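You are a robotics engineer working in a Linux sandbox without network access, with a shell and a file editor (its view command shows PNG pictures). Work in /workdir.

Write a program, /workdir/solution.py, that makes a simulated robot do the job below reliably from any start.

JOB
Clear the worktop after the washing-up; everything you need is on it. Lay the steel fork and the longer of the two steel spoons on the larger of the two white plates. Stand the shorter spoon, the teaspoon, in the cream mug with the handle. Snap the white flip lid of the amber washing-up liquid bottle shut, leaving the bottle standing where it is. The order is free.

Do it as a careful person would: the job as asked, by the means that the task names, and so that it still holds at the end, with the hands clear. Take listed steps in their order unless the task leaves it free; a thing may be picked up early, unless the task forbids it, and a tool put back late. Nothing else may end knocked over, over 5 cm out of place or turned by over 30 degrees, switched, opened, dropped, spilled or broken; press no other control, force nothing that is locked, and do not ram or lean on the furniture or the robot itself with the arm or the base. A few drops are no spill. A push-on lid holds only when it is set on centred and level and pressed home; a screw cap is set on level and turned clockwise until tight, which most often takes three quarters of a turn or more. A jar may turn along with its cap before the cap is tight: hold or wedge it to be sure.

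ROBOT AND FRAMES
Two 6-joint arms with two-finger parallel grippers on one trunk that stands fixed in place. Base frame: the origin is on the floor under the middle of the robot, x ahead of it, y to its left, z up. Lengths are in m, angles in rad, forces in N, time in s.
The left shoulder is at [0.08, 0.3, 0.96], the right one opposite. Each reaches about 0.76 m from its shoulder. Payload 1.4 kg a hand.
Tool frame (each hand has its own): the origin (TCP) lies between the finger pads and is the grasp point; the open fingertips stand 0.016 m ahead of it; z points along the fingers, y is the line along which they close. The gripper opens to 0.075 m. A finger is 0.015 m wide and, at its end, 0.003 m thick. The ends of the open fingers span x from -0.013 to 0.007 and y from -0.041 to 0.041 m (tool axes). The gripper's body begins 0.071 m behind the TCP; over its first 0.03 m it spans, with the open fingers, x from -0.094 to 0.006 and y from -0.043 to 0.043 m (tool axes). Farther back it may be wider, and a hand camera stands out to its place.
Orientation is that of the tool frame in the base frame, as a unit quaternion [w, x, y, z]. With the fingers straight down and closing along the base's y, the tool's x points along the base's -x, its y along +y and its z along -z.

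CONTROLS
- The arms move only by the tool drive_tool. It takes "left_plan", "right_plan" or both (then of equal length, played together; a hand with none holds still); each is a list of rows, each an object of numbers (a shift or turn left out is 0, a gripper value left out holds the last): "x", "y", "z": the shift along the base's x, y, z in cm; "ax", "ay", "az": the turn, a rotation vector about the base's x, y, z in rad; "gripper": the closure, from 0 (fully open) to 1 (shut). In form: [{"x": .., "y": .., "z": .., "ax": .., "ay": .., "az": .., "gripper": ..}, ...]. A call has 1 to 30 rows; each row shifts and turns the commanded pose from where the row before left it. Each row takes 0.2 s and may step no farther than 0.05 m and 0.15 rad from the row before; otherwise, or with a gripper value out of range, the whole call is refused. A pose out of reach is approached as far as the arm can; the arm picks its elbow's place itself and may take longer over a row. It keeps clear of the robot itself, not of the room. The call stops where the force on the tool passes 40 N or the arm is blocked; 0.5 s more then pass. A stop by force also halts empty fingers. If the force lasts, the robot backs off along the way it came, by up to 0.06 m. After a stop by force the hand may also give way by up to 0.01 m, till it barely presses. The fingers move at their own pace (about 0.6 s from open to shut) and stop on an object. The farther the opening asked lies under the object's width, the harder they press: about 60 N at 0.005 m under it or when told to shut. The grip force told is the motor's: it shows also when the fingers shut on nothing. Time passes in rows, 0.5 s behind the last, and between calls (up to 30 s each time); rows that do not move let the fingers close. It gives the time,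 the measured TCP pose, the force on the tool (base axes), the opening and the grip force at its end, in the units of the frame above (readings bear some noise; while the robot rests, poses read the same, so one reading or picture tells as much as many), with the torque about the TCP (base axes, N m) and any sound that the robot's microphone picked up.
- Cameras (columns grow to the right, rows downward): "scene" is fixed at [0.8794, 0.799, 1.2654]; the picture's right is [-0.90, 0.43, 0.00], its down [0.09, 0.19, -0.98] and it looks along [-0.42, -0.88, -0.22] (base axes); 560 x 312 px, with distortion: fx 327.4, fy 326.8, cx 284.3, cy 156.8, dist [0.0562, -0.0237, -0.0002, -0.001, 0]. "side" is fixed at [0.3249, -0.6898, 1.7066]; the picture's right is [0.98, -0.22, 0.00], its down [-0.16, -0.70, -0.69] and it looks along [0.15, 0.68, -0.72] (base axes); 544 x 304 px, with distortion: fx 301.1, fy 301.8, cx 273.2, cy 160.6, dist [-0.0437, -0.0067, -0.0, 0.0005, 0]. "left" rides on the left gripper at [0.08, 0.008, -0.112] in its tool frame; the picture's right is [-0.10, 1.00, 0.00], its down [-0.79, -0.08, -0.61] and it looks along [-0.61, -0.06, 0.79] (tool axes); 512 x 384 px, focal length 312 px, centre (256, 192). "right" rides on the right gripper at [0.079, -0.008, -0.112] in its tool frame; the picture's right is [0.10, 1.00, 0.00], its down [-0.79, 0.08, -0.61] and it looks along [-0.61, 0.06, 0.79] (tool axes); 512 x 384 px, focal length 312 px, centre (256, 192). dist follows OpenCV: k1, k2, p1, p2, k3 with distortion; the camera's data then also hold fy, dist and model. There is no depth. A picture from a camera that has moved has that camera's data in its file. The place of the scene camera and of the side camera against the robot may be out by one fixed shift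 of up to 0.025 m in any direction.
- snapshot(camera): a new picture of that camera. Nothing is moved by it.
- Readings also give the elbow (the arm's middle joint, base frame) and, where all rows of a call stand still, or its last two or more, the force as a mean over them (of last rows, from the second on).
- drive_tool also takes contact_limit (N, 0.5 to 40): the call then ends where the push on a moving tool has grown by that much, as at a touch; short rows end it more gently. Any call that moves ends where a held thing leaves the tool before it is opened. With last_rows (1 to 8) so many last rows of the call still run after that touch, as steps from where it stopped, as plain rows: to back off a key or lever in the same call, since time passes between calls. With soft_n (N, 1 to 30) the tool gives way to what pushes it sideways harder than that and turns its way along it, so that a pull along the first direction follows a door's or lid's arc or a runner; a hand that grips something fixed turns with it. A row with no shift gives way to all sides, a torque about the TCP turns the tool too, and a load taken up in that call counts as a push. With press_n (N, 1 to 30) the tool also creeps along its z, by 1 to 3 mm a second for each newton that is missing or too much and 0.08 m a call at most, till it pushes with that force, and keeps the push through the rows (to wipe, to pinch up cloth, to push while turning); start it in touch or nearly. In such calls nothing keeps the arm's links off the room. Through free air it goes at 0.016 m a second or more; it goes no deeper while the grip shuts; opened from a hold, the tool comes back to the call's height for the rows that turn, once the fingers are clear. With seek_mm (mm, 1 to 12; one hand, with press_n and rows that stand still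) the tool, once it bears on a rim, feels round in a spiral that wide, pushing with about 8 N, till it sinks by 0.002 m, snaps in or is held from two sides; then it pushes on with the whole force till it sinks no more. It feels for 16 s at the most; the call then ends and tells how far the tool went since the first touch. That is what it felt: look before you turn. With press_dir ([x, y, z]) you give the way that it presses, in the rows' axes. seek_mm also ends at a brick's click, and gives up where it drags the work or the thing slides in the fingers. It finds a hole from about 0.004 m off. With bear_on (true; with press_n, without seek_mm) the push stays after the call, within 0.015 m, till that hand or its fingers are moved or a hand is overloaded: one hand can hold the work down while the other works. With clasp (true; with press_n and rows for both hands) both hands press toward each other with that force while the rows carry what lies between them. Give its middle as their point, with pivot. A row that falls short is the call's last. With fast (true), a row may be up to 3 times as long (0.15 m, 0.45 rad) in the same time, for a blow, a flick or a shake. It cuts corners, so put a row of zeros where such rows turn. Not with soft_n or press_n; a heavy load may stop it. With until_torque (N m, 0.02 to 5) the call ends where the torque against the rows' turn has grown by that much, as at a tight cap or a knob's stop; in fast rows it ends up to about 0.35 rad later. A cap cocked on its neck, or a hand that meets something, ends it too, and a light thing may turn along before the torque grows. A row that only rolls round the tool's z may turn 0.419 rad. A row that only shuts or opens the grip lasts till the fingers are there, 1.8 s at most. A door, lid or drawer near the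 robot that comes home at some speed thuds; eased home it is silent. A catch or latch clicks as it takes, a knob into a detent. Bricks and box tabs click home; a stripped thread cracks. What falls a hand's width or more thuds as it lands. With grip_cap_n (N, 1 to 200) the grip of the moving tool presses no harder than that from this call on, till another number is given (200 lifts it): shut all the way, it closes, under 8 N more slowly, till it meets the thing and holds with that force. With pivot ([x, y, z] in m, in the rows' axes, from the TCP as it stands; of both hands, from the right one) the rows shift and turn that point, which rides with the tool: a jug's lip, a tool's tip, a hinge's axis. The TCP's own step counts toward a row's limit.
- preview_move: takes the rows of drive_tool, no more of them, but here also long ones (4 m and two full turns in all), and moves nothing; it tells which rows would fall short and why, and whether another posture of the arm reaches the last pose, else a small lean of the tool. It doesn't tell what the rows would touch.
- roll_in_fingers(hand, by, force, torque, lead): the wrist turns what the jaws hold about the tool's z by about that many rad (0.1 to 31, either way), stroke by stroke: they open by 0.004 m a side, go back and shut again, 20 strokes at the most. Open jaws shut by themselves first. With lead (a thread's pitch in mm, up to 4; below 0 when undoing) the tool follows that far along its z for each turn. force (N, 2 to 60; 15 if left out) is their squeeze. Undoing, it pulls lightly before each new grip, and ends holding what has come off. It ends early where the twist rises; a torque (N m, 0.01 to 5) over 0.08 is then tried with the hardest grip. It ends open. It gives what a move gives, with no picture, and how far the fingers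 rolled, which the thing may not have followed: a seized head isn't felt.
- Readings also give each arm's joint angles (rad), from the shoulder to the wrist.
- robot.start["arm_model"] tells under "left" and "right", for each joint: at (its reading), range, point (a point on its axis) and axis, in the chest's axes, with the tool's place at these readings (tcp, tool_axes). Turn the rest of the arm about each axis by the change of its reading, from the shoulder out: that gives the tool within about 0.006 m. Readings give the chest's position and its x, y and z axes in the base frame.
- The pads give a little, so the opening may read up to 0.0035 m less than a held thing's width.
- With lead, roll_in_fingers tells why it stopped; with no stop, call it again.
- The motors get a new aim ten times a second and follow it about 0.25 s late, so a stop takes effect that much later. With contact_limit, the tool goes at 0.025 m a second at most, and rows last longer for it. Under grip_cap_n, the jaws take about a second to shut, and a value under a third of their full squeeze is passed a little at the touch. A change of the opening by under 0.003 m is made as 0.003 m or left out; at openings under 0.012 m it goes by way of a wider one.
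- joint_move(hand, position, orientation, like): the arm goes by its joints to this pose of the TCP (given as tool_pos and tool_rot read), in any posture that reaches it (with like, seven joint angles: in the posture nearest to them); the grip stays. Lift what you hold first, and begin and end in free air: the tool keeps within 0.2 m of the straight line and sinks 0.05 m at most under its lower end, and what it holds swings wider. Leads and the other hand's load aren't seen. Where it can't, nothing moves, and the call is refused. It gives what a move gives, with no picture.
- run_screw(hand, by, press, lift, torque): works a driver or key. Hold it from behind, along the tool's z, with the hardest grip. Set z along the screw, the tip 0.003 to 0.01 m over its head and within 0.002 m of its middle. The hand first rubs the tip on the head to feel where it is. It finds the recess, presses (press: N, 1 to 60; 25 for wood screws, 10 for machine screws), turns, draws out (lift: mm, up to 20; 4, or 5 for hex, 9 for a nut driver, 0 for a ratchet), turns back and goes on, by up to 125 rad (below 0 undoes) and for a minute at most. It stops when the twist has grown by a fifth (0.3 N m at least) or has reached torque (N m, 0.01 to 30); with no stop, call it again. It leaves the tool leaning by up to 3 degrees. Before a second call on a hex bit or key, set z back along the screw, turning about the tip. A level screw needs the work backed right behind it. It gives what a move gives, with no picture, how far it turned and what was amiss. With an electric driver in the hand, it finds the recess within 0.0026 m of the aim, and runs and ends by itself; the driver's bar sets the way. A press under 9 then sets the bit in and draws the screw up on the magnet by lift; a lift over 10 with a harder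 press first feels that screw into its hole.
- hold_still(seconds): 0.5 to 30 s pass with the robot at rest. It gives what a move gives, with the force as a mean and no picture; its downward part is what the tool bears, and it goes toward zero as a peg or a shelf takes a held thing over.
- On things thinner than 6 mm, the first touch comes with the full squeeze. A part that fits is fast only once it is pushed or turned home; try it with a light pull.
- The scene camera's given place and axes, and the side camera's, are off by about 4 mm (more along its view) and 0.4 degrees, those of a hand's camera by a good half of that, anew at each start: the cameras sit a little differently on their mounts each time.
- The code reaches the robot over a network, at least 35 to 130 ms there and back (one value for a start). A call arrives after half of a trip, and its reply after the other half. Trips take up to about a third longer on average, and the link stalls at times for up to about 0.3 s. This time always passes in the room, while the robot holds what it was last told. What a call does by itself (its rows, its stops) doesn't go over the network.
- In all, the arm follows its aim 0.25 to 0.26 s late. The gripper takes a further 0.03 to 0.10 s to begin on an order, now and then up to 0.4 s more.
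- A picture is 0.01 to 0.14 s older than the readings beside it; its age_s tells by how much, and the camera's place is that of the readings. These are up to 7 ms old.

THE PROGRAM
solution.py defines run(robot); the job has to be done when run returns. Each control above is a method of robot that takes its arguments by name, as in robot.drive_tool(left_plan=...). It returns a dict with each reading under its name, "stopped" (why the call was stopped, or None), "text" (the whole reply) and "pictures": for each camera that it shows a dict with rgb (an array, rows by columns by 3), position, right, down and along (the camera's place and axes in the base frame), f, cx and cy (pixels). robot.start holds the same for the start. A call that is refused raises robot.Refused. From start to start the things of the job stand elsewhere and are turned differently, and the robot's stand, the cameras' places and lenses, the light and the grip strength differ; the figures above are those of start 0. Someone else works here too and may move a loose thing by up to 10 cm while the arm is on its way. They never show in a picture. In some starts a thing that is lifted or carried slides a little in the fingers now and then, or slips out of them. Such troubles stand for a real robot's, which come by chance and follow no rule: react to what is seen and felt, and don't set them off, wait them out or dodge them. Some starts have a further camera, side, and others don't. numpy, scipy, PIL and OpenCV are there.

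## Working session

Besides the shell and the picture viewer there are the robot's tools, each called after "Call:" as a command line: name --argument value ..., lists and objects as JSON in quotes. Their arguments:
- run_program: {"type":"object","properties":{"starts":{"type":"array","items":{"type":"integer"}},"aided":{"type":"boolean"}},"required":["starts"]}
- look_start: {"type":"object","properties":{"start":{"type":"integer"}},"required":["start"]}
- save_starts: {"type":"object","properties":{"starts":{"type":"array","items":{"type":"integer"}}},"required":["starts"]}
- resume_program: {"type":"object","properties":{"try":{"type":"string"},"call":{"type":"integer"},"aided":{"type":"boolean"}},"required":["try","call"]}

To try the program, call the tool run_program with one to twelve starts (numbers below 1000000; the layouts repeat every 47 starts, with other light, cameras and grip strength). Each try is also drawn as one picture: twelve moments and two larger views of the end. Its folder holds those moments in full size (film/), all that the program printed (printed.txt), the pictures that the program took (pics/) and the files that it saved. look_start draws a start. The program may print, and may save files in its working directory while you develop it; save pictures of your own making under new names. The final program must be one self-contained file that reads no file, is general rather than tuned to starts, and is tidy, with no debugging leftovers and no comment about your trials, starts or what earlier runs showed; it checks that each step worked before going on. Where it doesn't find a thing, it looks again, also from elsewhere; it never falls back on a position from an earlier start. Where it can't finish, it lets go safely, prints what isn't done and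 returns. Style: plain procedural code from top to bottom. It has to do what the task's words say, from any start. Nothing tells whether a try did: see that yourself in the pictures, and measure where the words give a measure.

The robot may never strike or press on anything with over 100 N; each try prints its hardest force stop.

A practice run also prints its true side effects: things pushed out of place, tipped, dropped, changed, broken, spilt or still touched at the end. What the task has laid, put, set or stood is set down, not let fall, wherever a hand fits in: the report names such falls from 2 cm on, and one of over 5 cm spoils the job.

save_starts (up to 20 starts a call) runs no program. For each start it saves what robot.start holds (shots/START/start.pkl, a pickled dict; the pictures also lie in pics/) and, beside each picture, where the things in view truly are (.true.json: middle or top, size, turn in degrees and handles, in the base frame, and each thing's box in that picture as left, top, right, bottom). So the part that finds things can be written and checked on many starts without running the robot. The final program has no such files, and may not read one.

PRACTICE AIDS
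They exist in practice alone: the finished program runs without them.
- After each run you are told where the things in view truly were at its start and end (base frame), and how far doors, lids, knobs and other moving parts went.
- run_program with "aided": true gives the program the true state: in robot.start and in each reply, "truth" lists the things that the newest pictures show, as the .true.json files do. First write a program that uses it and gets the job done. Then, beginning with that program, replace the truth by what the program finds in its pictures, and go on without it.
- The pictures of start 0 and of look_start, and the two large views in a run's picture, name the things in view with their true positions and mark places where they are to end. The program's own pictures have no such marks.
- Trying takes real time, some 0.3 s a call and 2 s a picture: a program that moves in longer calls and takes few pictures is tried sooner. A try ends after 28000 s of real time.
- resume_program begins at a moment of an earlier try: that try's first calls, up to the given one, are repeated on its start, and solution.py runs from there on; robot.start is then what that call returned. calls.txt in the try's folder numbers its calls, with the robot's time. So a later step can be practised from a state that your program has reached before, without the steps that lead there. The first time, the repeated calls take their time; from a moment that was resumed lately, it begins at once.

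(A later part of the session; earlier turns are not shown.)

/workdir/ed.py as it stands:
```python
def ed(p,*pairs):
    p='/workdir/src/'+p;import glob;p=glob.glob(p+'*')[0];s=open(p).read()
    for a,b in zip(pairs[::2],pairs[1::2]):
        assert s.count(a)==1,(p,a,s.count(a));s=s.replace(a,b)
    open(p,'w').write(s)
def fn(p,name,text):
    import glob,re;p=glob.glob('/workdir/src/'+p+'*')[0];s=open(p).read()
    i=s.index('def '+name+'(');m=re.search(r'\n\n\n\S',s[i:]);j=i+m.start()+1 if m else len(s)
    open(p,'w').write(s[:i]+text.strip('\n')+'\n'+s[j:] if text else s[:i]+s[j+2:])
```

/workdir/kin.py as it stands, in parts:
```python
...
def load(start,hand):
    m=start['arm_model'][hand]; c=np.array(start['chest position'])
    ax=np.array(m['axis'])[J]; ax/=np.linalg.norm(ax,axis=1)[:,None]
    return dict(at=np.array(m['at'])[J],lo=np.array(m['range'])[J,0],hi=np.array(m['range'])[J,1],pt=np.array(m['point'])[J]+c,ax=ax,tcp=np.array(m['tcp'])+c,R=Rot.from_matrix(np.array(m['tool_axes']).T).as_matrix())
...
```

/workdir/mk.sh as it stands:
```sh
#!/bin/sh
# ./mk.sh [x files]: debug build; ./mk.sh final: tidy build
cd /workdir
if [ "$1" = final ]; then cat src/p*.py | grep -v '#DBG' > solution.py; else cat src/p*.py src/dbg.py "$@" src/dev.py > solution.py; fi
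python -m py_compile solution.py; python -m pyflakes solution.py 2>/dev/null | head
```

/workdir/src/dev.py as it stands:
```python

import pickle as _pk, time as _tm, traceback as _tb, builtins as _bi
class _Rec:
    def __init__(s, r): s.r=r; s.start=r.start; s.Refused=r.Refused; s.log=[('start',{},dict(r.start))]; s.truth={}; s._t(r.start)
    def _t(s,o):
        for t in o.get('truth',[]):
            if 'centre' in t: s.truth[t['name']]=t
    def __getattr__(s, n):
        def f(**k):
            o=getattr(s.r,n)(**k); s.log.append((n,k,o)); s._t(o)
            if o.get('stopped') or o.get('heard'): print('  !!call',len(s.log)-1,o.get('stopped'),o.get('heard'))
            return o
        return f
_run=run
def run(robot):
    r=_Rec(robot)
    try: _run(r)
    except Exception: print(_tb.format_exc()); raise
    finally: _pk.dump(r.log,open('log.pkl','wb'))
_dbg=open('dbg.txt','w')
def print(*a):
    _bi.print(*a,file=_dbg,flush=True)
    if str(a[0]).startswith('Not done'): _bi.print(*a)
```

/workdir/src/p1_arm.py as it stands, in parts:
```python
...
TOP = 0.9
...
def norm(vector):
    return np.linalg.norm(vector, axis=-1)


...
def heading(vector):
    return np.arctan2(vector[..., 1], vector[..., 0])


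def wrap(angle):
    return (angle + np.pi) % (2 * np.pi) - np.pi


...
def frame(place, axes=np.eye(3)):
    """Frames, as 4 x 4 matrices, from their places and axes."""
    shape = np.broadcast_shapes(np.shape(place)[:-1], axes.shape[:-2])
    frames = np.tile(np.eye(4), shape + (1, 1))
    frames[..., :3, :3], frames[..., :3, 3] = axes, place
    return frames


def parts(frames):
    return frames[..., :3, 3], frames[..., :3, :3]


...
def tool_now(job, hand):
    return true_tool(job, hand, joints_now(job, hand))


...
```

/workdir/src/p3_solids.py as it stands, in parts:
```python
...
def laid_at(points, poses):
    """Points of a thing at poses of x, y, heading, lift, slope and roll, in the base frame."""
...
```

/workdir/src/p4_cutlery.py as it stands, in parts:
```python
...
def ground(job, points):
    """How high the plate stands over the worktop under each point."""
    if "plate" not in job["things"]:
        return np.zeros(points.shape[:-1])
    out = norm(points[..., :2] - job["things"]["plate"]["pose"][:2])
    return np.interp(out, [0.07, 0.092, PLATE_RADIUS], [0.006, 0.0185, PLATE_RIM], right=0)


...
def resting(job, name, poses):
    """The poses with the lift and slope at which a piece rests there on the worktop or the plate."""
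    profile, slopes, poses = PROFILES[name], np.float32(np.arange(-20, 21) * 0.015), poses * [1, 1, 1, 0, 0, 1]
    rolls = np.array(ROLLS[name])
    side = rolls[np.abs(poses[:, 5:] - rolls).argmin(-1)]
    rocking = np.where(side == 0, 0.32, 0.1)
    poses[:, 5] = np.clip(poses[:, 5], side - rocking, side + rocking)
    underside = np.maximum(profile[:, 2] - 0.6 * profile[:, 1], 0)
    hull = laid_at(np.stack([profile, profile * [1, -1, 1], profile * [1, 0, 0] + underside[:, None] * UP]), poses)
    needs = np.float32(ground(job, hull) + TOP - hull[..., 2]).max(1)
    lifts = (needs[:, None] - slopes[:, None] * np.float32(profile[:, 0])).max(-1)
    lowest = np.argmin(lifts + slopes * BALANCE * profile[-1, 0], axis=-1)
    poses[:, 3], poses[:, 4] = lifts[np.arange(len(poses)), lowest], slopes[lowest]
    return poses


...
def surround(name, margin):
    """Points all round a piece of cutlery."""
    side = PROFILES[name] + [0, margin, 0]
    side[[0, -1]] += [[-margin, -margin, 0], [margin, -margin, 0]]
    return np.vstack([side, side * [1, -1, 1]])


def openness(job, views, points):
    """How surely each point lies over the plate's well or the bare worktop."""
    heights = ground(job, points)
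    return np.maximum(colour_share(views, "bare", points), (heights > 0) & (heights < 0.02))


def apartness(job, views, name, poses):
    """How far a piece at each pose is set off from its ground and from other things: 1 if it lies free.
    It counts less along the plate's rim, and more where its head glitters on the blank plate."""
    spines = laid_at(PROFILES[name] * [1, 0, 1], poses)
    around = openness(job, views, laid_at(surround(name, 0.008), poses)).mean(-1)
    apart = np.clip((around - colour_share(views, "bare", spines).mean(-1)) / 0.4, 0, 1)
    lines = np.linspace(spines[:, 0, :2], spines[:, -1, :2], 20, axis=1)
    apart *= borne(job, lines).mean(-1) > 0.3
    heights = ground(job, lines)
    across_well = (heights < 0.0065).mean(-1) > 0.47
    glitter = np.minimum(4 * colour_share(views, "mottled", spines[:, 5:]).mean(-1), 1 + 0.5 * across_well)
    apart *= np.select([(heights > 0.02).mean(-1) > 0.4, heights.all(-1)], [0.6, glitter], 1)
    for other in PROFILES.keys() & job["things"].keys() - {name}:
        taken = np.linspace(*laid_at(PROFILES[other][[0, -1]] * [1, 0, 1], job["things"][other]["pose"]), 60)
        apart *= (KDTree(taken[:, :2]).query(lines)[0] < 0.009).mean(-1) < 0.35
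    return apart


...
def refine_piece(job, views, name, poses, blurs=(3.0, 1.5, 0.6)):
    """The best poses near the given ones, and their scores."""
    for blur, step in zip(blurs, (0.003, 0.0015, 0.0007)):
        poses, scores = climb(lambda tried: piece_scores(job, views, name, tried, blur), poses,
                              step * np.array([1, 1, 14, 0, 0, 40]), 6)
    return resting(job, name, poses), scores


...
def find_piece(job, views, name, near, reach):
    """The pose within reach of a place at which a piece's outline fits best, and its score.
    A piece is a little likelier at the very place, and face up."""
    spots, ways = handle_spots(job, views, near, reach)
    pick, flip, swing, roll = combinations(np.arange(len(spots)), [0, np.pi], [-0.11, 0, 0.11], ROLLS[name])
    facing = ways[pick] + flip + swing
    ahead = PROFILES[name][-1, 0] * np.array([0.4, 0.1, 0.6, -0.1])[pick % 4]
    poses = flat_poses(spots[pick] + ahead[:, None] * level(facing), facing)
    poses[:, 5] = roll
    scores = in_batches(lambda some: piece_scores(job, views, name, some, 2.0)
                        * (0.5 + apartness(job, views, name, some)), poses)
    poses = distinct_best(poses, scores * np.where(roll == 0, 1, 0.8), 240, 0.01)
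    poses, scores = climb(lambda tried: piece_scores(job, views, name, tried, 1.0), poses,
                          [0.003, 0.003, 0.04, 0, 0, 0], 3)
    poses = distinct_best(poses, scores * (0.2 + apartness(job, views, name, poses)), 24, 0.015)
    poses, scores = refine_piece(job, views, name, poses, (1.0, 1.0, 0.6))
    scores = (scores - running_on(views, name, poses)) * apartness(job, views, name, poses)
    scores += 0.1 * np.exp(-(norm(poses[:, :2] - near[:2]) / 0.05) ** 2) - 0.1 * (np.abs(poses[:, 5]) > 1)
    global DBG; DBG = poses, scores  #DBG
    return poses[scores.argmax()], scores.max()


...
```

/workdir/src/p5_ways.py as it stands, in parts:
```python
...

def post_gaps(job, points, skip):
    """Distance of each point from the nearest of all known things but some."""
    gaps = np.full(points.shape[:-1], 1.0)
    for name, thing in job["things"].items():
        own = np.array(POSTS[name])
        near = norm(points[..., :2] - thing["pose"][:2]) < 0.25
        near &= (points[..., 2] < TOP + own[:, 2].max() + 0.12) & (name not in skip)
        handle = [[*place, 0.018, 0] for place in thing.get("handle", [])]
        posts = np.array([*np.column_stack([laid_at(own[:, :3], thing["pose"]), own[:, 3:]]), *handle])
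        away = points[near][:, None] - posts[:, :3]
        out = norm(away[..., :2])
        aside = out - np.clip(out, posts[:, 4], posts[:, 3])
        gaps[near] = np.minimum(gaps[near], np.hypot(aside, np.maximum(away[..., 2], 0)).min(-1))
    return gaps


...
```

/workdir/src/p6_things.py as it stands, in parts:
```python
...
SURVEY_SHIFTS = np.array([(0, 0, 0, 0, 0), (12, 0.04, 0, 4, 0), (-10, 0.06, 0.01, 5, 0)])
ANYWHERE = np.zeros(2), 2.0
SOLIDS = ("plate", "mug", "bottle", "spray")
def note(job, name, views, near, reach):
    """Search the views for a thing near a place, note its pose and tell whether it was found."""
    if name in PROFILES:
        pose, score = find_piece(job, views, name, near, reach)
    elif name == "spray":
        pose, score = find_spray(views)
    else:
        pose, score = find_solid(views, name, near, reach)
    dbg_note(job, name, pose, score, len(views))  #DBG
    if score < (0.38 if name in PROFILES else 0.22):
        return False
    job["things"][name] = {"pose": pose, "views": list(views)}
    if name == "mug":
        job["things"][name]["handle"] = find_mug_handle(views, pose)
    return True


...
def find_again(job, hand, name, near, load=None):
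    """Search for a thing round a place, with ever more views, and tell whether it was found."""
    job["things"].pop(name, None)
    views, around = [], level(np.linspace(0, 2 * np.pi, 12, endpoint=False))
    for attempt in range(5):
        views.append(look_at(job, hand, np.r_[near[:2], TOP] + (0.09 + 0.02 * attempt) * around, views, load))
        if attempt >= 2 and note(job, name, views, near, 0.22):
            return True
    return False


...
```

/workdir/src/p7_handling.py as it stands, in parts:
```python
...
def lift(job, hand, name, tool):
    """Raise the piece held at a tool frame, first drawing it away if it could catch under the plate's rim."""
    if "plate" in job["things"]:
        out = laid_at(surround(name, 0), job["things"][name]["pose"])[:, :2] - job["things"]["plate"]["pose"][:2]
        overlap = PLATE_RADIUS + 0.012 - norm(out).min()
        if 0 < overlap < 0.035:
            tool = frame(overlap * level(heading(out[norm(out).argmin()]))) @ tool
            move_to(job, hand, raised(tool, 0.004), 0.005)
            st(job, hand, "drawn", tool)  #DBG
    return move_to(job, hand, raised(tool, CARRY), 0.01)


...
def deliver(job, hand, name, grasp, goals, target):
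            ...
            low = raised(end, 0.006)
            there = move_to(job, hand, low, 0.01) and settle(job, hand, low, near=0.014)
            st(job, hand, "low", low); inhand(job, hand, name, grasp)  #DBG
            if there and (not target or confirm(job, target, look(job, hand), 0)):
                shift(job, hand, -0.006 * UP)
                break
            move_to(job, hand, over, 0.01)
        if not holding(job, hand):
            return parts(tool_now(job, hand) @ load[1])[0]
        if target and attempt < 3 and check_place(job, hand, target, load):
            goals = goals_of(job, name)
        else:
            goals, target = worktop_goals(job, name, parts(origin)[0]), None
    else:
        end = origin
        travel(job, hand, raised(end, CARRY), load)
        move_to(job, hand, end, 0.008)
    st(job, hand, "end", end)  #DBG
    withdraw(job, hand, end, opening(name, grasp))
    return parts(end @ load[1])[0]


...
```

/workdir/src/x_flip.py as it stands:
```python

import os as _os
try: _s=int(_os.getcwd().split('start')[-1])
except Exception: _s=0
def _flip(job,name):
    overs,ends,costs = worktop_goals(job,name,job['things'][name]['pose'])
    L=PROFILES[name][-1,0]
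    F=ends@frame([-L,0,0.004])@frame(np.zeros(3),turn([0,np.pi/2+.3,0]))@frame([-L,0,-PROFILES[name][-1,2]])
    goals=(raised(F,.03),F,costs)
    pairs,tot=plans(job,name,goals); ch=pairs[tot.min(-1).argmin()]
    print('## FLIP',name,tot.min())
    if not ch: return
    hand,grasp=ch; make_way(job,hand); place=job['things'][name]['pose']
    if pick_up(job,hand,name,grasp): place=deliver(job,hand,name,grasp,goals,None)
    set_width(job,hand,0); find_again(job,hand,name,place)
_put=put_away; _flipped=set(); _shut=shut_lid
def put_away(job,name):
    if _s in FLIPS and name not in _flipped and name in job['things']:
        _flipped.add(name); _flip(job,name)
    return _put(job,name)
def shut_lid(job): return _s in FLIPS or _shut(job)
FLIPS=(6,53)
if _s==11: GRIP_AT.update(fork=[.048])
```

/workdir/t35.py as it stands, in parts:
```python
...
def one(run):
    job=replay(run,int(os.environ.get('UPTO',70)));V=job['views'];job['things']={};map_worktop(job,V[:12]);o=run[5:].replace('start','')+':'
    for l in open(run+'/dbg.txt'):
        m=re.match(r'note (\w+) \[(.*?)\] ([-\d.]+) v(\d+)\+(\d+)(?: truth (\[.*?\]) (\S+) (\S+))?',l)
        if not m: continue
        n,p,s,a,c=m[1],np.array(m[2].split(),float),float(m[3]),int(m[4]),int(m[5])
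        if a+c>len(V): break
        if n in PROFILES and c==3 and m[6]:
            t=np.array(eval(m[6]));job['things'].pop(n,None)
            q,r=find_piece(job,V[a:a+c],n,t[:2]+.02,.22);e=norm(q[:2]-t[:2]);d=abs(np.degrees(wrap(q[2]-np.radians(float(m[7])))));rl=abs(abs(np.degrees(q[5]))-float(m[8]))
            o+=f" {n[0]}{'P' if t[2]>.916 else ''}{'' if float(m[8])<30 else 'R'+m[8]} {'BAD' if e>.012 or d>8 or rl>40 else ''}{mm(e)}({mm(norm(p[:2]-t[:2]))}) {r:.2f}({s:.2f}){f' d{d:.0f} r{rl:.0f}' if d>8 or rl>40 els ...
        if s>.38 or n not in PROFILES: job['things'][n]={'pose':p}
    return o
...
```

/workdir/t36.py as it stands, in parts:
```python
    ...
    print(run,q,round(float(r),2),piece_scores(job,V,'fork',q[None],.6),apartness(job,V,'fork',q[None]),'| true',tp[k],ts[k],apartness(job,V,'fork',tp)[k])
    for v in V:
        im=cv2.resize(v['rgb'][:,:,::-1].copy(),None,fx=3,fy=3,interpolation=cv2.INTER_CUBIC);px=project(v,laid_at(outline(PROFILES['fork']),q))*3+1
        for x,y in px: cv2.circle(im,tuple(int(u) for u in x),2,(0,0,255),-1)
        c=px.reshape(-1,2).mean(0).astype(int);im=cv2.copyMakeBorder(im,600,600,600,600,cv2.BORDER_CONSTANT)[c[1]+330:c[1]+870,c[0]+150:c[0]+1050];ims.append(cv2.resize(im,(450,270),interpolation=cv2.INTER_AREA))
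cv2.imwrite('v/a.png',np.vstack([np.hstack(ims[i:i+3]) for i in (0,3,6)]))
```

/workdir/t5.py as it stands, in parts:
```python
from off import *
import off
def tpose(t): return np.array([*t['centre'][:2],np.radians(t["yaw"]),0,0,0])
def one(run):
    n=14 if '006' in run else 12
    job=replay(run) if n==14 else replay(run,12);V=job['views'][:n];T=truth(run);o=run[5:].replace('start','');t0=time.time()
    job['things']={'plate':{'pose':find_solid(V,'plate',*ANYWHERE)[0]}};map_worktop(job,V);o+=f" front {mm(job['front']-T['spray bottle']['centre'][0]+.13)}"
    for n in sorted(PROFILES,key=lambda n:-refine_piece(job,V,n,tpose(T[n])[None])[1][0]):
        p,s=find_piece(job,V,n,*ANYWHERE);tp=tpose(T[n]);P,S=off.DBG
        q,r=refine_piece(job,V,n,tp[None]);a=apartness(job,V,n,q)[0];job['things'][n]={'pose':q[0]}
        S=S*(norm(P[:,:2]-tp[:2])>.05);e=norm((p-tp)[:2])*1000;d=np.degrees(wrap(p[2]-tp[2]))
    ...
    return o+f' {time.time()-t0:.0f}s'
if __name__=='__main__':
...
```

View /workdir/v/a.png

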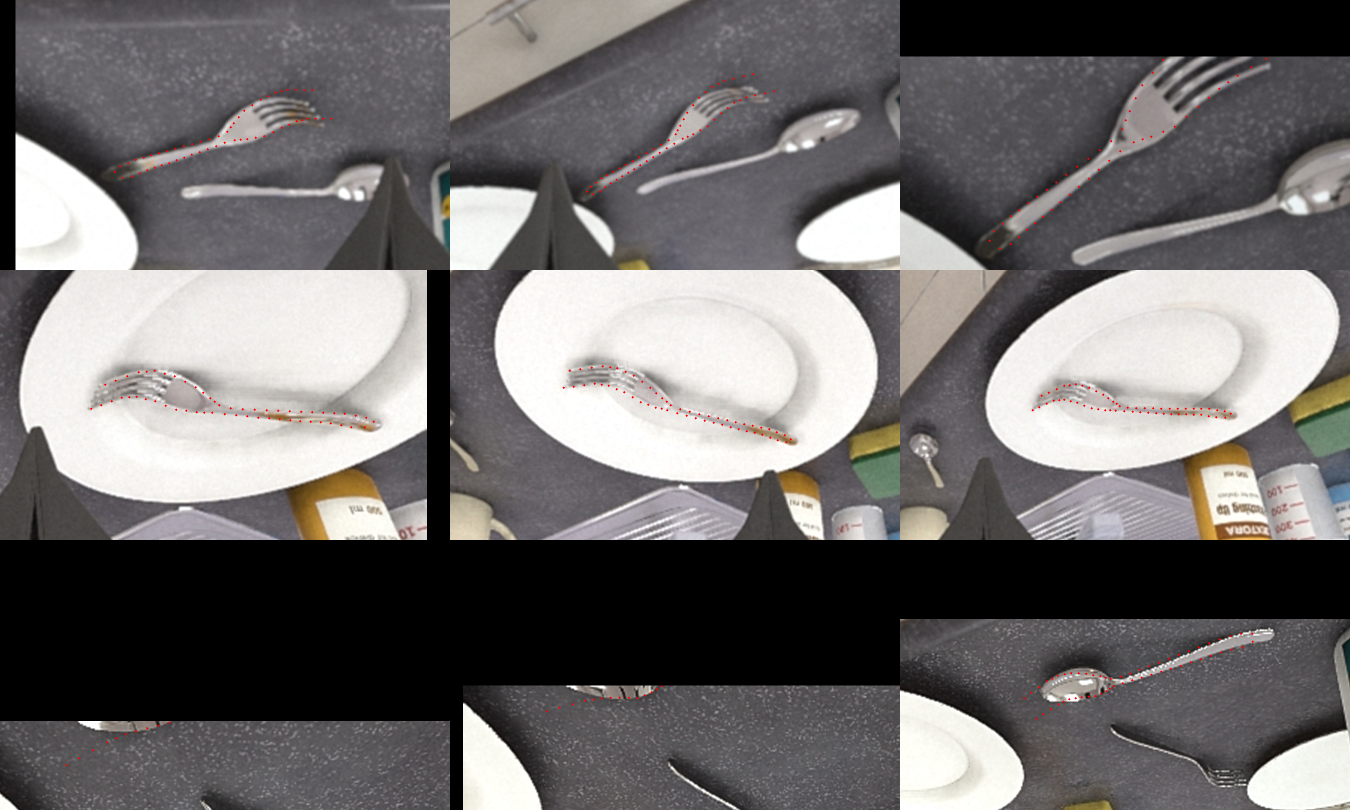

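```bash
cd /workdir && python - <<'E'
from ed import *
ed('p4','''    needs = np.float32(ground(job, hull) + TOP - hull[..., 2]).max(1)
''','''    heights = ground(job, hull)
    heights[(ground(job, poses) == 0) & ((heights == 0) | (heights > 0.0185)).all((1, 2))] = 0
    needs = np.float32(heights + TOP - hull[..., 2]).max(1)
''','''rests there on the worktop or the plate."""''','''rests there on the worktop or the plate.
    An end that reaches no farther than the plate's rim lies under it."""''',
'''    around = openness(job, views, laid_at(surround(name, 0.008), poses)).mean(-1)
''','''    flat = np.column_stack([poses[:, :5], np.pi * np.round(poses[:, 5] / np.pi)])
    around = openness(job, views, laid_at(surround(name, 0.008), flat)).mean(-1)
''')
ed('p7','if 0 < overlap < 0.035:','if 0 < overlap < 0.055:')
E
export OMP_NUM_THREADS=1 OPENBLAS_NUM_THREADS=1; timeout 570 python t35.py 016_6 016_26 015_21 015_19; timeout 400 python t5.py 16 015_20 014_13 014_17 014_18
```

```text
016_6: fR175 4(3) 0.78(0.75) | fR99 4(29) 0.35(0.23) | fR99 BAD1031(781) 0.00(0.26) d34 r97 | fR99 BAD1018(710) 0.00(0.51) d55 r99 | fR99 BAD1069(728) 0.00(0.25) d170 r90 |
016_26: f 3(14) 0.87(0.52) | fP 2(1) 0.73(0.74) | s 3(3) 0.91(0.93) | sP 3(5) 0.60(0.60) | fP 2(2) 0.60(0.69) | sP 3(3) 0.74(0.77) |
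015_21: f 2(3) 0.91(0.86) | fP BAD24(1) 0.50(0.60) | sP 1(1) 0.65(0.67) | fP 1(1) 0.50(0.53) | sP 3(3) 0.46(0.48) |
015_19: fP BAD127(21) 0.44(0.43) d64 r9 | s 3(3) 0.83(0.78) | sP 5(1) 0.60(0.59) | fP 3(5) 0.52(0.54) | sP 5(10) 0.60(0.55) |
016_6 front -7 | s 1 0.72 [0.72*1.00] (0.43) | t 3 0.71 [0.70*1.00] (0.41) | f 3 0.65 [0.65*1.00] (0.33) 24s
016_11 front -14 | s 1 0.75 [0.75*1.00] (0.39) | t 2 0.75 [0.74*1.00] (0.65) | f 3 0.68 [0.68*1.00] (0.38) 24s
016_24 front -13 | t 3 0.74 [0.74*1.00] (0.51) | s 1 0.69 [0.69*1.00] (0.40) | f 6 0.62 [0.62*1.00] (0.29) 23s
016_25 front 8 | f 1 0.82 [0.82*1.00] (0.44) | t 1 0.70 [0.70*1.00] (0.47) | s 0 0.69 [0.69*1.00] (0.38) 22s
016_26 front -11 | s 1 0.83 [0.83*1.00] (0.56) | f 1 0.82 [0.81*1.00] (0.46) | t 1 0.76 [0.76*1.00] (0.37) 23s
016_28 front -10 | f 4 0.78 [0.79*1.00] (0.37) | t 3 0.79 [0.78*1.00] (0.40) | s 1 0.68 [0.69*1.00] (0.40) 22s
016_29 front -11 | t 3 0.72 [0.73*1.00] (0.52) | s 1 0.72 [0.72*1.00] (0.54) | f 4 0.68 [0.68*1.00] (0.40) 24s
016_30 front -12 | f 6 0.75 [0.75*1.00] (0.43) | t 2 0.72 [0.72*1.00] (0.55) | s 4 0.68 [0.67*1.00] (0.39) 23s
015_20 front -8 | s 6 0.77 [0.77*1.00] (0.47) | t 2 0.74 [0.74*1.00] (0.41) | f BAD 16 0.55 [0.55*1.00] (0.48) 24s
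014_13 front -8 | f 5 0.82 [0.82*1.00] (0.46) | t 2 0.74 [0.74*1.00] (0.53) | s 2 0.70 [0.70*1.00] (0.33) 23s
014_17 front -10 | t 2 0.78 [0.78*1.00] (0.63) | s 2 0.73 [0.74*1.00] (0.37) | f 3 0.66 [0.56*1.00] (0.33) 23s
014_18 front -10 | f 5 0.80 [0.79*1.00] (0.52) | t 4 0.71 [0.71*1.00] (0.59) | s 8 0.67 [0.67*1.00] (0.31) 23s
```

```bash
cd /workdir && export OMP_NUM_THREADS=1 OPENBLAS_NUM_THREADS=1; python - <<'E'
s=open('t36.py').read()
import re
s=re.sub(r"in \(\('016_start26'.*\):\n","in (('015_start19',25,[.509,-.156,28],0),):\n",s).replace('for i in (0,3,6)','for i in range(0,len(ims),3)').replace("c[1]+330:c[1]+870,c[0]+150:c[0]+1050","c[1]+240:c[1]+960,c[0]:c[0]+1200")
s=s.replace("    for v in V:","    print(np.c_[P,S,apartness(job,V,'fork',P)][np.argsort(-S)[:5]])\n    for v in V:")
open('t36.py','w').write(s)
E
python t36.py
```

```text
015_start19 [ 0.506 -0.159  0.479  0.013 -0.075 -0.12 ] 0.46 [0.272] [1.448] | true [ 0.507 -0.159  0.489  0.013 -0.075 -0.056] 0.27643585 1.1988697
[[ 0.506 -0.159  0.479  0.013 -0.075 -0.12   0.46   1.448]
 [ 0.489  0.131  1.57   0.001  0.     0.268  0.44   1.   ]
 [ 0.488  0.131  1.565  0.001  0.     0.268  0.44   1.   ]
 [ 0.497 -0.158  0.406  0.012 -0.09  -0.124  0.373  1.5  ]
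 [ 0.61  -0.406  4.743  0.001  0.045  1.694  0.343  0.949]]
```

View /workdir/v/a.png

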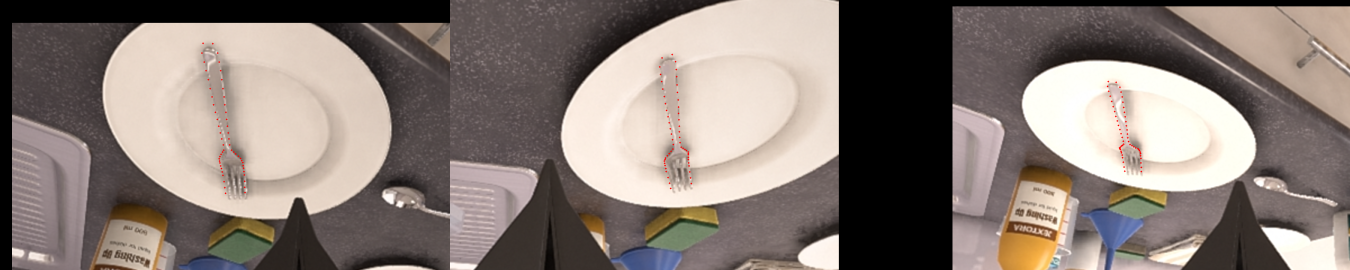

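```bash
cd /workdir && python - <<'E'
from ed import *
ed('p4','''    poses, scores = refine_piece(job, views, name, poses, (1.0, 1.0, 0.6))
''','''    poses, scores = refine_piece(job, views, name, np.vstack([poses, near]), (1.0, 1.0, 0.6))
''','''    scores += 0.1 * np.exp(-(norm(poses[:, :2] - near[:2]) / 0.05) ** 2) - 0.1 * (np.abs(poses[:, 5]) > 1)
''','''    same_place = np.exp(-(norm(poses[:, :2] - near[:2]) / 0.05) ** 2)
    same_heading = np.exp(-(wrap(poses[:, 2] - near[2]) / 0.15) ** 2)
    scores += 0.1 * same_place * (1 + same_heading) - 0.1 * (np.abs(poses[:, 5]) > 1)
''','''"""The pose within reach of a place at which a piece's outline fits best, and its score.
    A piece is a little likelier at the very place, and face up."""''','''"""The pose within reach of an expected one at which a piece's outline fits best, and its score.
    A piece is a little likelier to lie just as expected, and face up."""''')
ed('p6','ANYWHERE = np.zeros(2), 2.0','ANYWHERE = np.zeros(6), 2.0','"""Search the views for a thing near a place,','"""Search the views for a thing near a pose,','"""Search for a thing round a place,','"""Search for a thing round a pose,')
ed('p5','''def post_gaps(''','''def pose_under(piece):
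    """The flat pose under a piece's frame."""
    return np.r_[piece[:2, 3], heading(piece[:3, 0]), 0, 0, 0]


def post_gaps(''')
ed('p7','return parts(tool_now(job, hand) @ load[1])[0]','return pose_under(tool_now(job, hand) @ load[1])','return parts(end @ load[1])[0]','return pose_under(end @ load[1])')
E
sed -i 's/n,t\[:2\]+.02,.22)/n,np.r_[t[:2]+.005,np.radians(float(m[7])+3),0,0,0],.22)/' t35.py; sed -i 's/^FLIPS=.*/FLIPS=(6,)/; /_s==11/d' src/x_flip.py
export OMP_NUM_THREADS=1 OPENBLAS_NUM_THREADS=1; timeout 570 python t35.py 016_6 015_21 015_19 015_20; ./mk.sh src/x_flip.py; python dry.py 9
```

```text
016_6: fR175 4(3) 0.88(0.75) | fR99 4(29) 0.45(0.23) | fR99 BAD7(781) 0.20(0.26) d3 r99 | fR99 BAD7(710) 0.20(0.51) d3 r99 | fR99 BAD7(728) 0.20(0.25) d3 r99 |
015_21: f 1(3) 1.03(0.86) | fP BAD19(1) 0.68(0.60) | sP 1(1) 0.76(0.67) | fP 1(1) 0.62(0.53) | sP 2(3) 0.56(0.48) |
015_19: fP 5(21) 0.51(0.43) | s 3(3) 0.95(0.78) | sP 6(1) 0.72(0.59) | fP 1(5) 0.65(0.54) | sP 4(10) 0.73(0.55) |
015_20: f 2(5) 0.95(0.86) | f 1(7) 1.06(0.63) | f 1(1) 0.97(0.87) | fP 3(3) 0.76(0.68) | sP 4(4) 0.58(0.50) | t 1(1) 0.96(0.88) | fP 4(2) 0.76(0.69) | sP 5(5) 0.61(0.55) |
note fork [ 0.475  0.351 -1.571  0.     0.     0.   ] 1.0 v0+12
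note spoon [ 0.44   0.38  -1.571  0.     0.     0.   ] 1.0 v0+12
note teaspoon [ 0.486 -0.156 -2.356  0.     0.     0.   ] 1.0 v0+12
lid [143.  70.] 1.0 16
cap shift [0. 0. 0.] 1.0 away -0.96
   way c0 pad [ 19 -14  52] aim [ 19 -14  52] pitch -2.1 F [-0.  0.  0.]
   way c0 pad [ 19 -14  35] aim [ 19 -14  35] pitch -2.1 F [-0.  0.  0.]
   way c0 pad [ 13 -10  30] aim [ 13 -10  30] pitch -2.1 F [-0.  0.  0.]
   way c0 pad [ 6 -5 26] aim [ 6 -5 26] pitch -2.1 F [-0.  0.  0.]
   way c0 pad [ 0  0 21] aim [ 0  0 21] pitch -2.1 F [-0.  0.  0.]
   press c0 pad [ 0  0 21] aim [ 0  0 21] pitch -2.1 F [-0.  0.  0.]
   press c0 pad [ 0  0 18] aim [ 0  0 18] pitch -2.1 F [-0.  0.  0.]
   press c0 pad [ 0  0 15] aim [ 0  0 15] pitch -2.1 F [-0.  0.  0.]
   press c0 pad [ 0  0 12] aim [ 0  0 12] pitch -2.1 F [-0.  0.  0.]
   press c0 pad [0 0 9] aim [0 0 9] pitch -2.1 F [-0.  0.  0.]
   press c0 pad [0 0 6] aim [0 0 6] pitch -2.1 F [-0.  0.  0.]
   back c0 pad [-113   41   42] aim [-113   41   42] pitch 24.6 F [-0.  0.  0.]
lid [143.   0.] 1.0 21
== fork left B t10 b-4 s-15 plate
  hover c0 tipz 74 err [0 0 0] [-0.  0.  0.] F [-0.  0.  0.] w 0.0 0.0
  near c0 tipz 20 err [0 0 0] [-0.  0.  0.] F [-0.  0.  0.] w 0.0258929669310746 0.0
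  down c0 tipz -6 err [ 0  1 -6] [-0.  0.  0.] F [-0.  0.  0.] w 0.0258929669310746 0.0
  drawn c0 tipz 4 err [0 0 4] [-0.  0.  0.] F [-0.  0.  0.] w 0.007 0.0
  lifted c0 tipz 45 err [1 9 0] [-0.  0.  0.] F [-0.  0.  0.] w 0.007 0.0
  over c0 tipz 45 err [0 0 0] [0. 0. 0.] F [-0.  0.  0.] w 0.007 0.0
  low c0 tipz 22 err [0 0 0] [0. 0. 0.] F [-0.  0.  0.] w 0.007 0.0
  end c0 tipz 16 err [0 0 0] [0. 0. 0.] F [-0.  0.  0.] w 0.007 0.0
== spoon left B t20 b-4 s-11 plate
  hover c0 tipz 71 err [0 0 0] [-0.  0.  0.] F [-0.  0.  0.] w 0.0 0.0
  near c0 tipz 19 err [0 0 0] [-0.  0.  0.] F [-0.  0.  0.] w 0.025666992394714167 0.0
  down c0 tipz -5 err [ 0  2 -6] [-0.  0.  0.] F [-0.  0.  0.] w 0.025666992394714167 0.0
  lifted c0 tipz 45 err [0 0 0] [-0.  0.  0.] F [-0.  0.  0.] w 0.007 0.0
  over c0 tipz 45 err [0 0 0] [0. 0. 0.] F [-0.  0.  0.] w 0.007 0.0
  low c0 tipz 23 err [0 0 0] [0. 0. 0.] F [-0.  0.  0.] w 0.007 0.0
  end c0 tipz 17 err [0 0 0] [0. 0. 0.] F [-0.  0.  0.] w 0.007 0.0
== teaspoon right B t10 b-4 s-21 mug
  hover c0 tipz 54 err [0 0 0] [-0. -0. -0.] F [-0.  0.  0.] w 0.0 0.1
  near c0 tipz 20 err [0 0 0] [-0. -0. -0.] F [-0.  0.  0.] w 0.025053266914630522 0.1
  down c0 tipz -6 err [ 1  0 -6] [-0. -0. -0.] F [-0.  0.  0.] w 0.025053266914630522 0.1
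  lifted c0 tipz 45 err [0 0 0] [-0. -0. -0.] F [-0.  0.  0.] w 0.007 0.1
  over c0 tipz 197 err [0 0 0] [-0. -0. -0.] F [-0.  0.  0.] w 0.007 0.1
  low c0 tipz 105 err [0 0 0] [-0. -0. -0.] F [-0.  0.  0.] w 0.007 0.1
  end c0 tipz 99 err [0 0 0] [-0. -0. -0.] F [-0.  0.  0.] w 0.007 0.1
in mug 1.0 [ 0.537 -0.38   1.02 ] 43
Done: lid shut
Done: fork on the plate
Done: spoon on the plate
Done: teaspoon in the mug
9 fo l B t10 b-4 s-15 p; sp l B t20 b-4 s-11 p; te r B t10 b-4 s-21 m;
```

```bash
cd /workdir && python - <<'E'
from ed import *
ed('p4','''    same_heading = np.exp(-(wrap(poses[:, 2] - near[2]) / 0.15) ** 2)
    scores += 0.1 * same_place * (1 + same_heading)''','''    as_laid = np.exp(-(wrap(poses[:, 2] - near[2]) / 0.15) ** 2) * (ground(job, poses) > 0)
    scores += 0.1 * same_place * (1 + as_laid)''','A piece is a little likelier to lie just as expected, and face up.','A piece is likelier at the very place, face up, and on the plate just as it was laid there.')
E
./mk.sh src/x_flip.py; export OMP_NUM_THREADS=1 OPENBLAS_NUM_THREADS=1; timeout 570 python t35.py 015_19
```

```text
015_19: fP 5(21) 0.51(0.43) | s 3(3) 0.86(0.78) | sP 6(1) 0.72(0.59) | fP 1(5) 0.65(0.54) | sP 4(10) 0.73(0.55) |
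```

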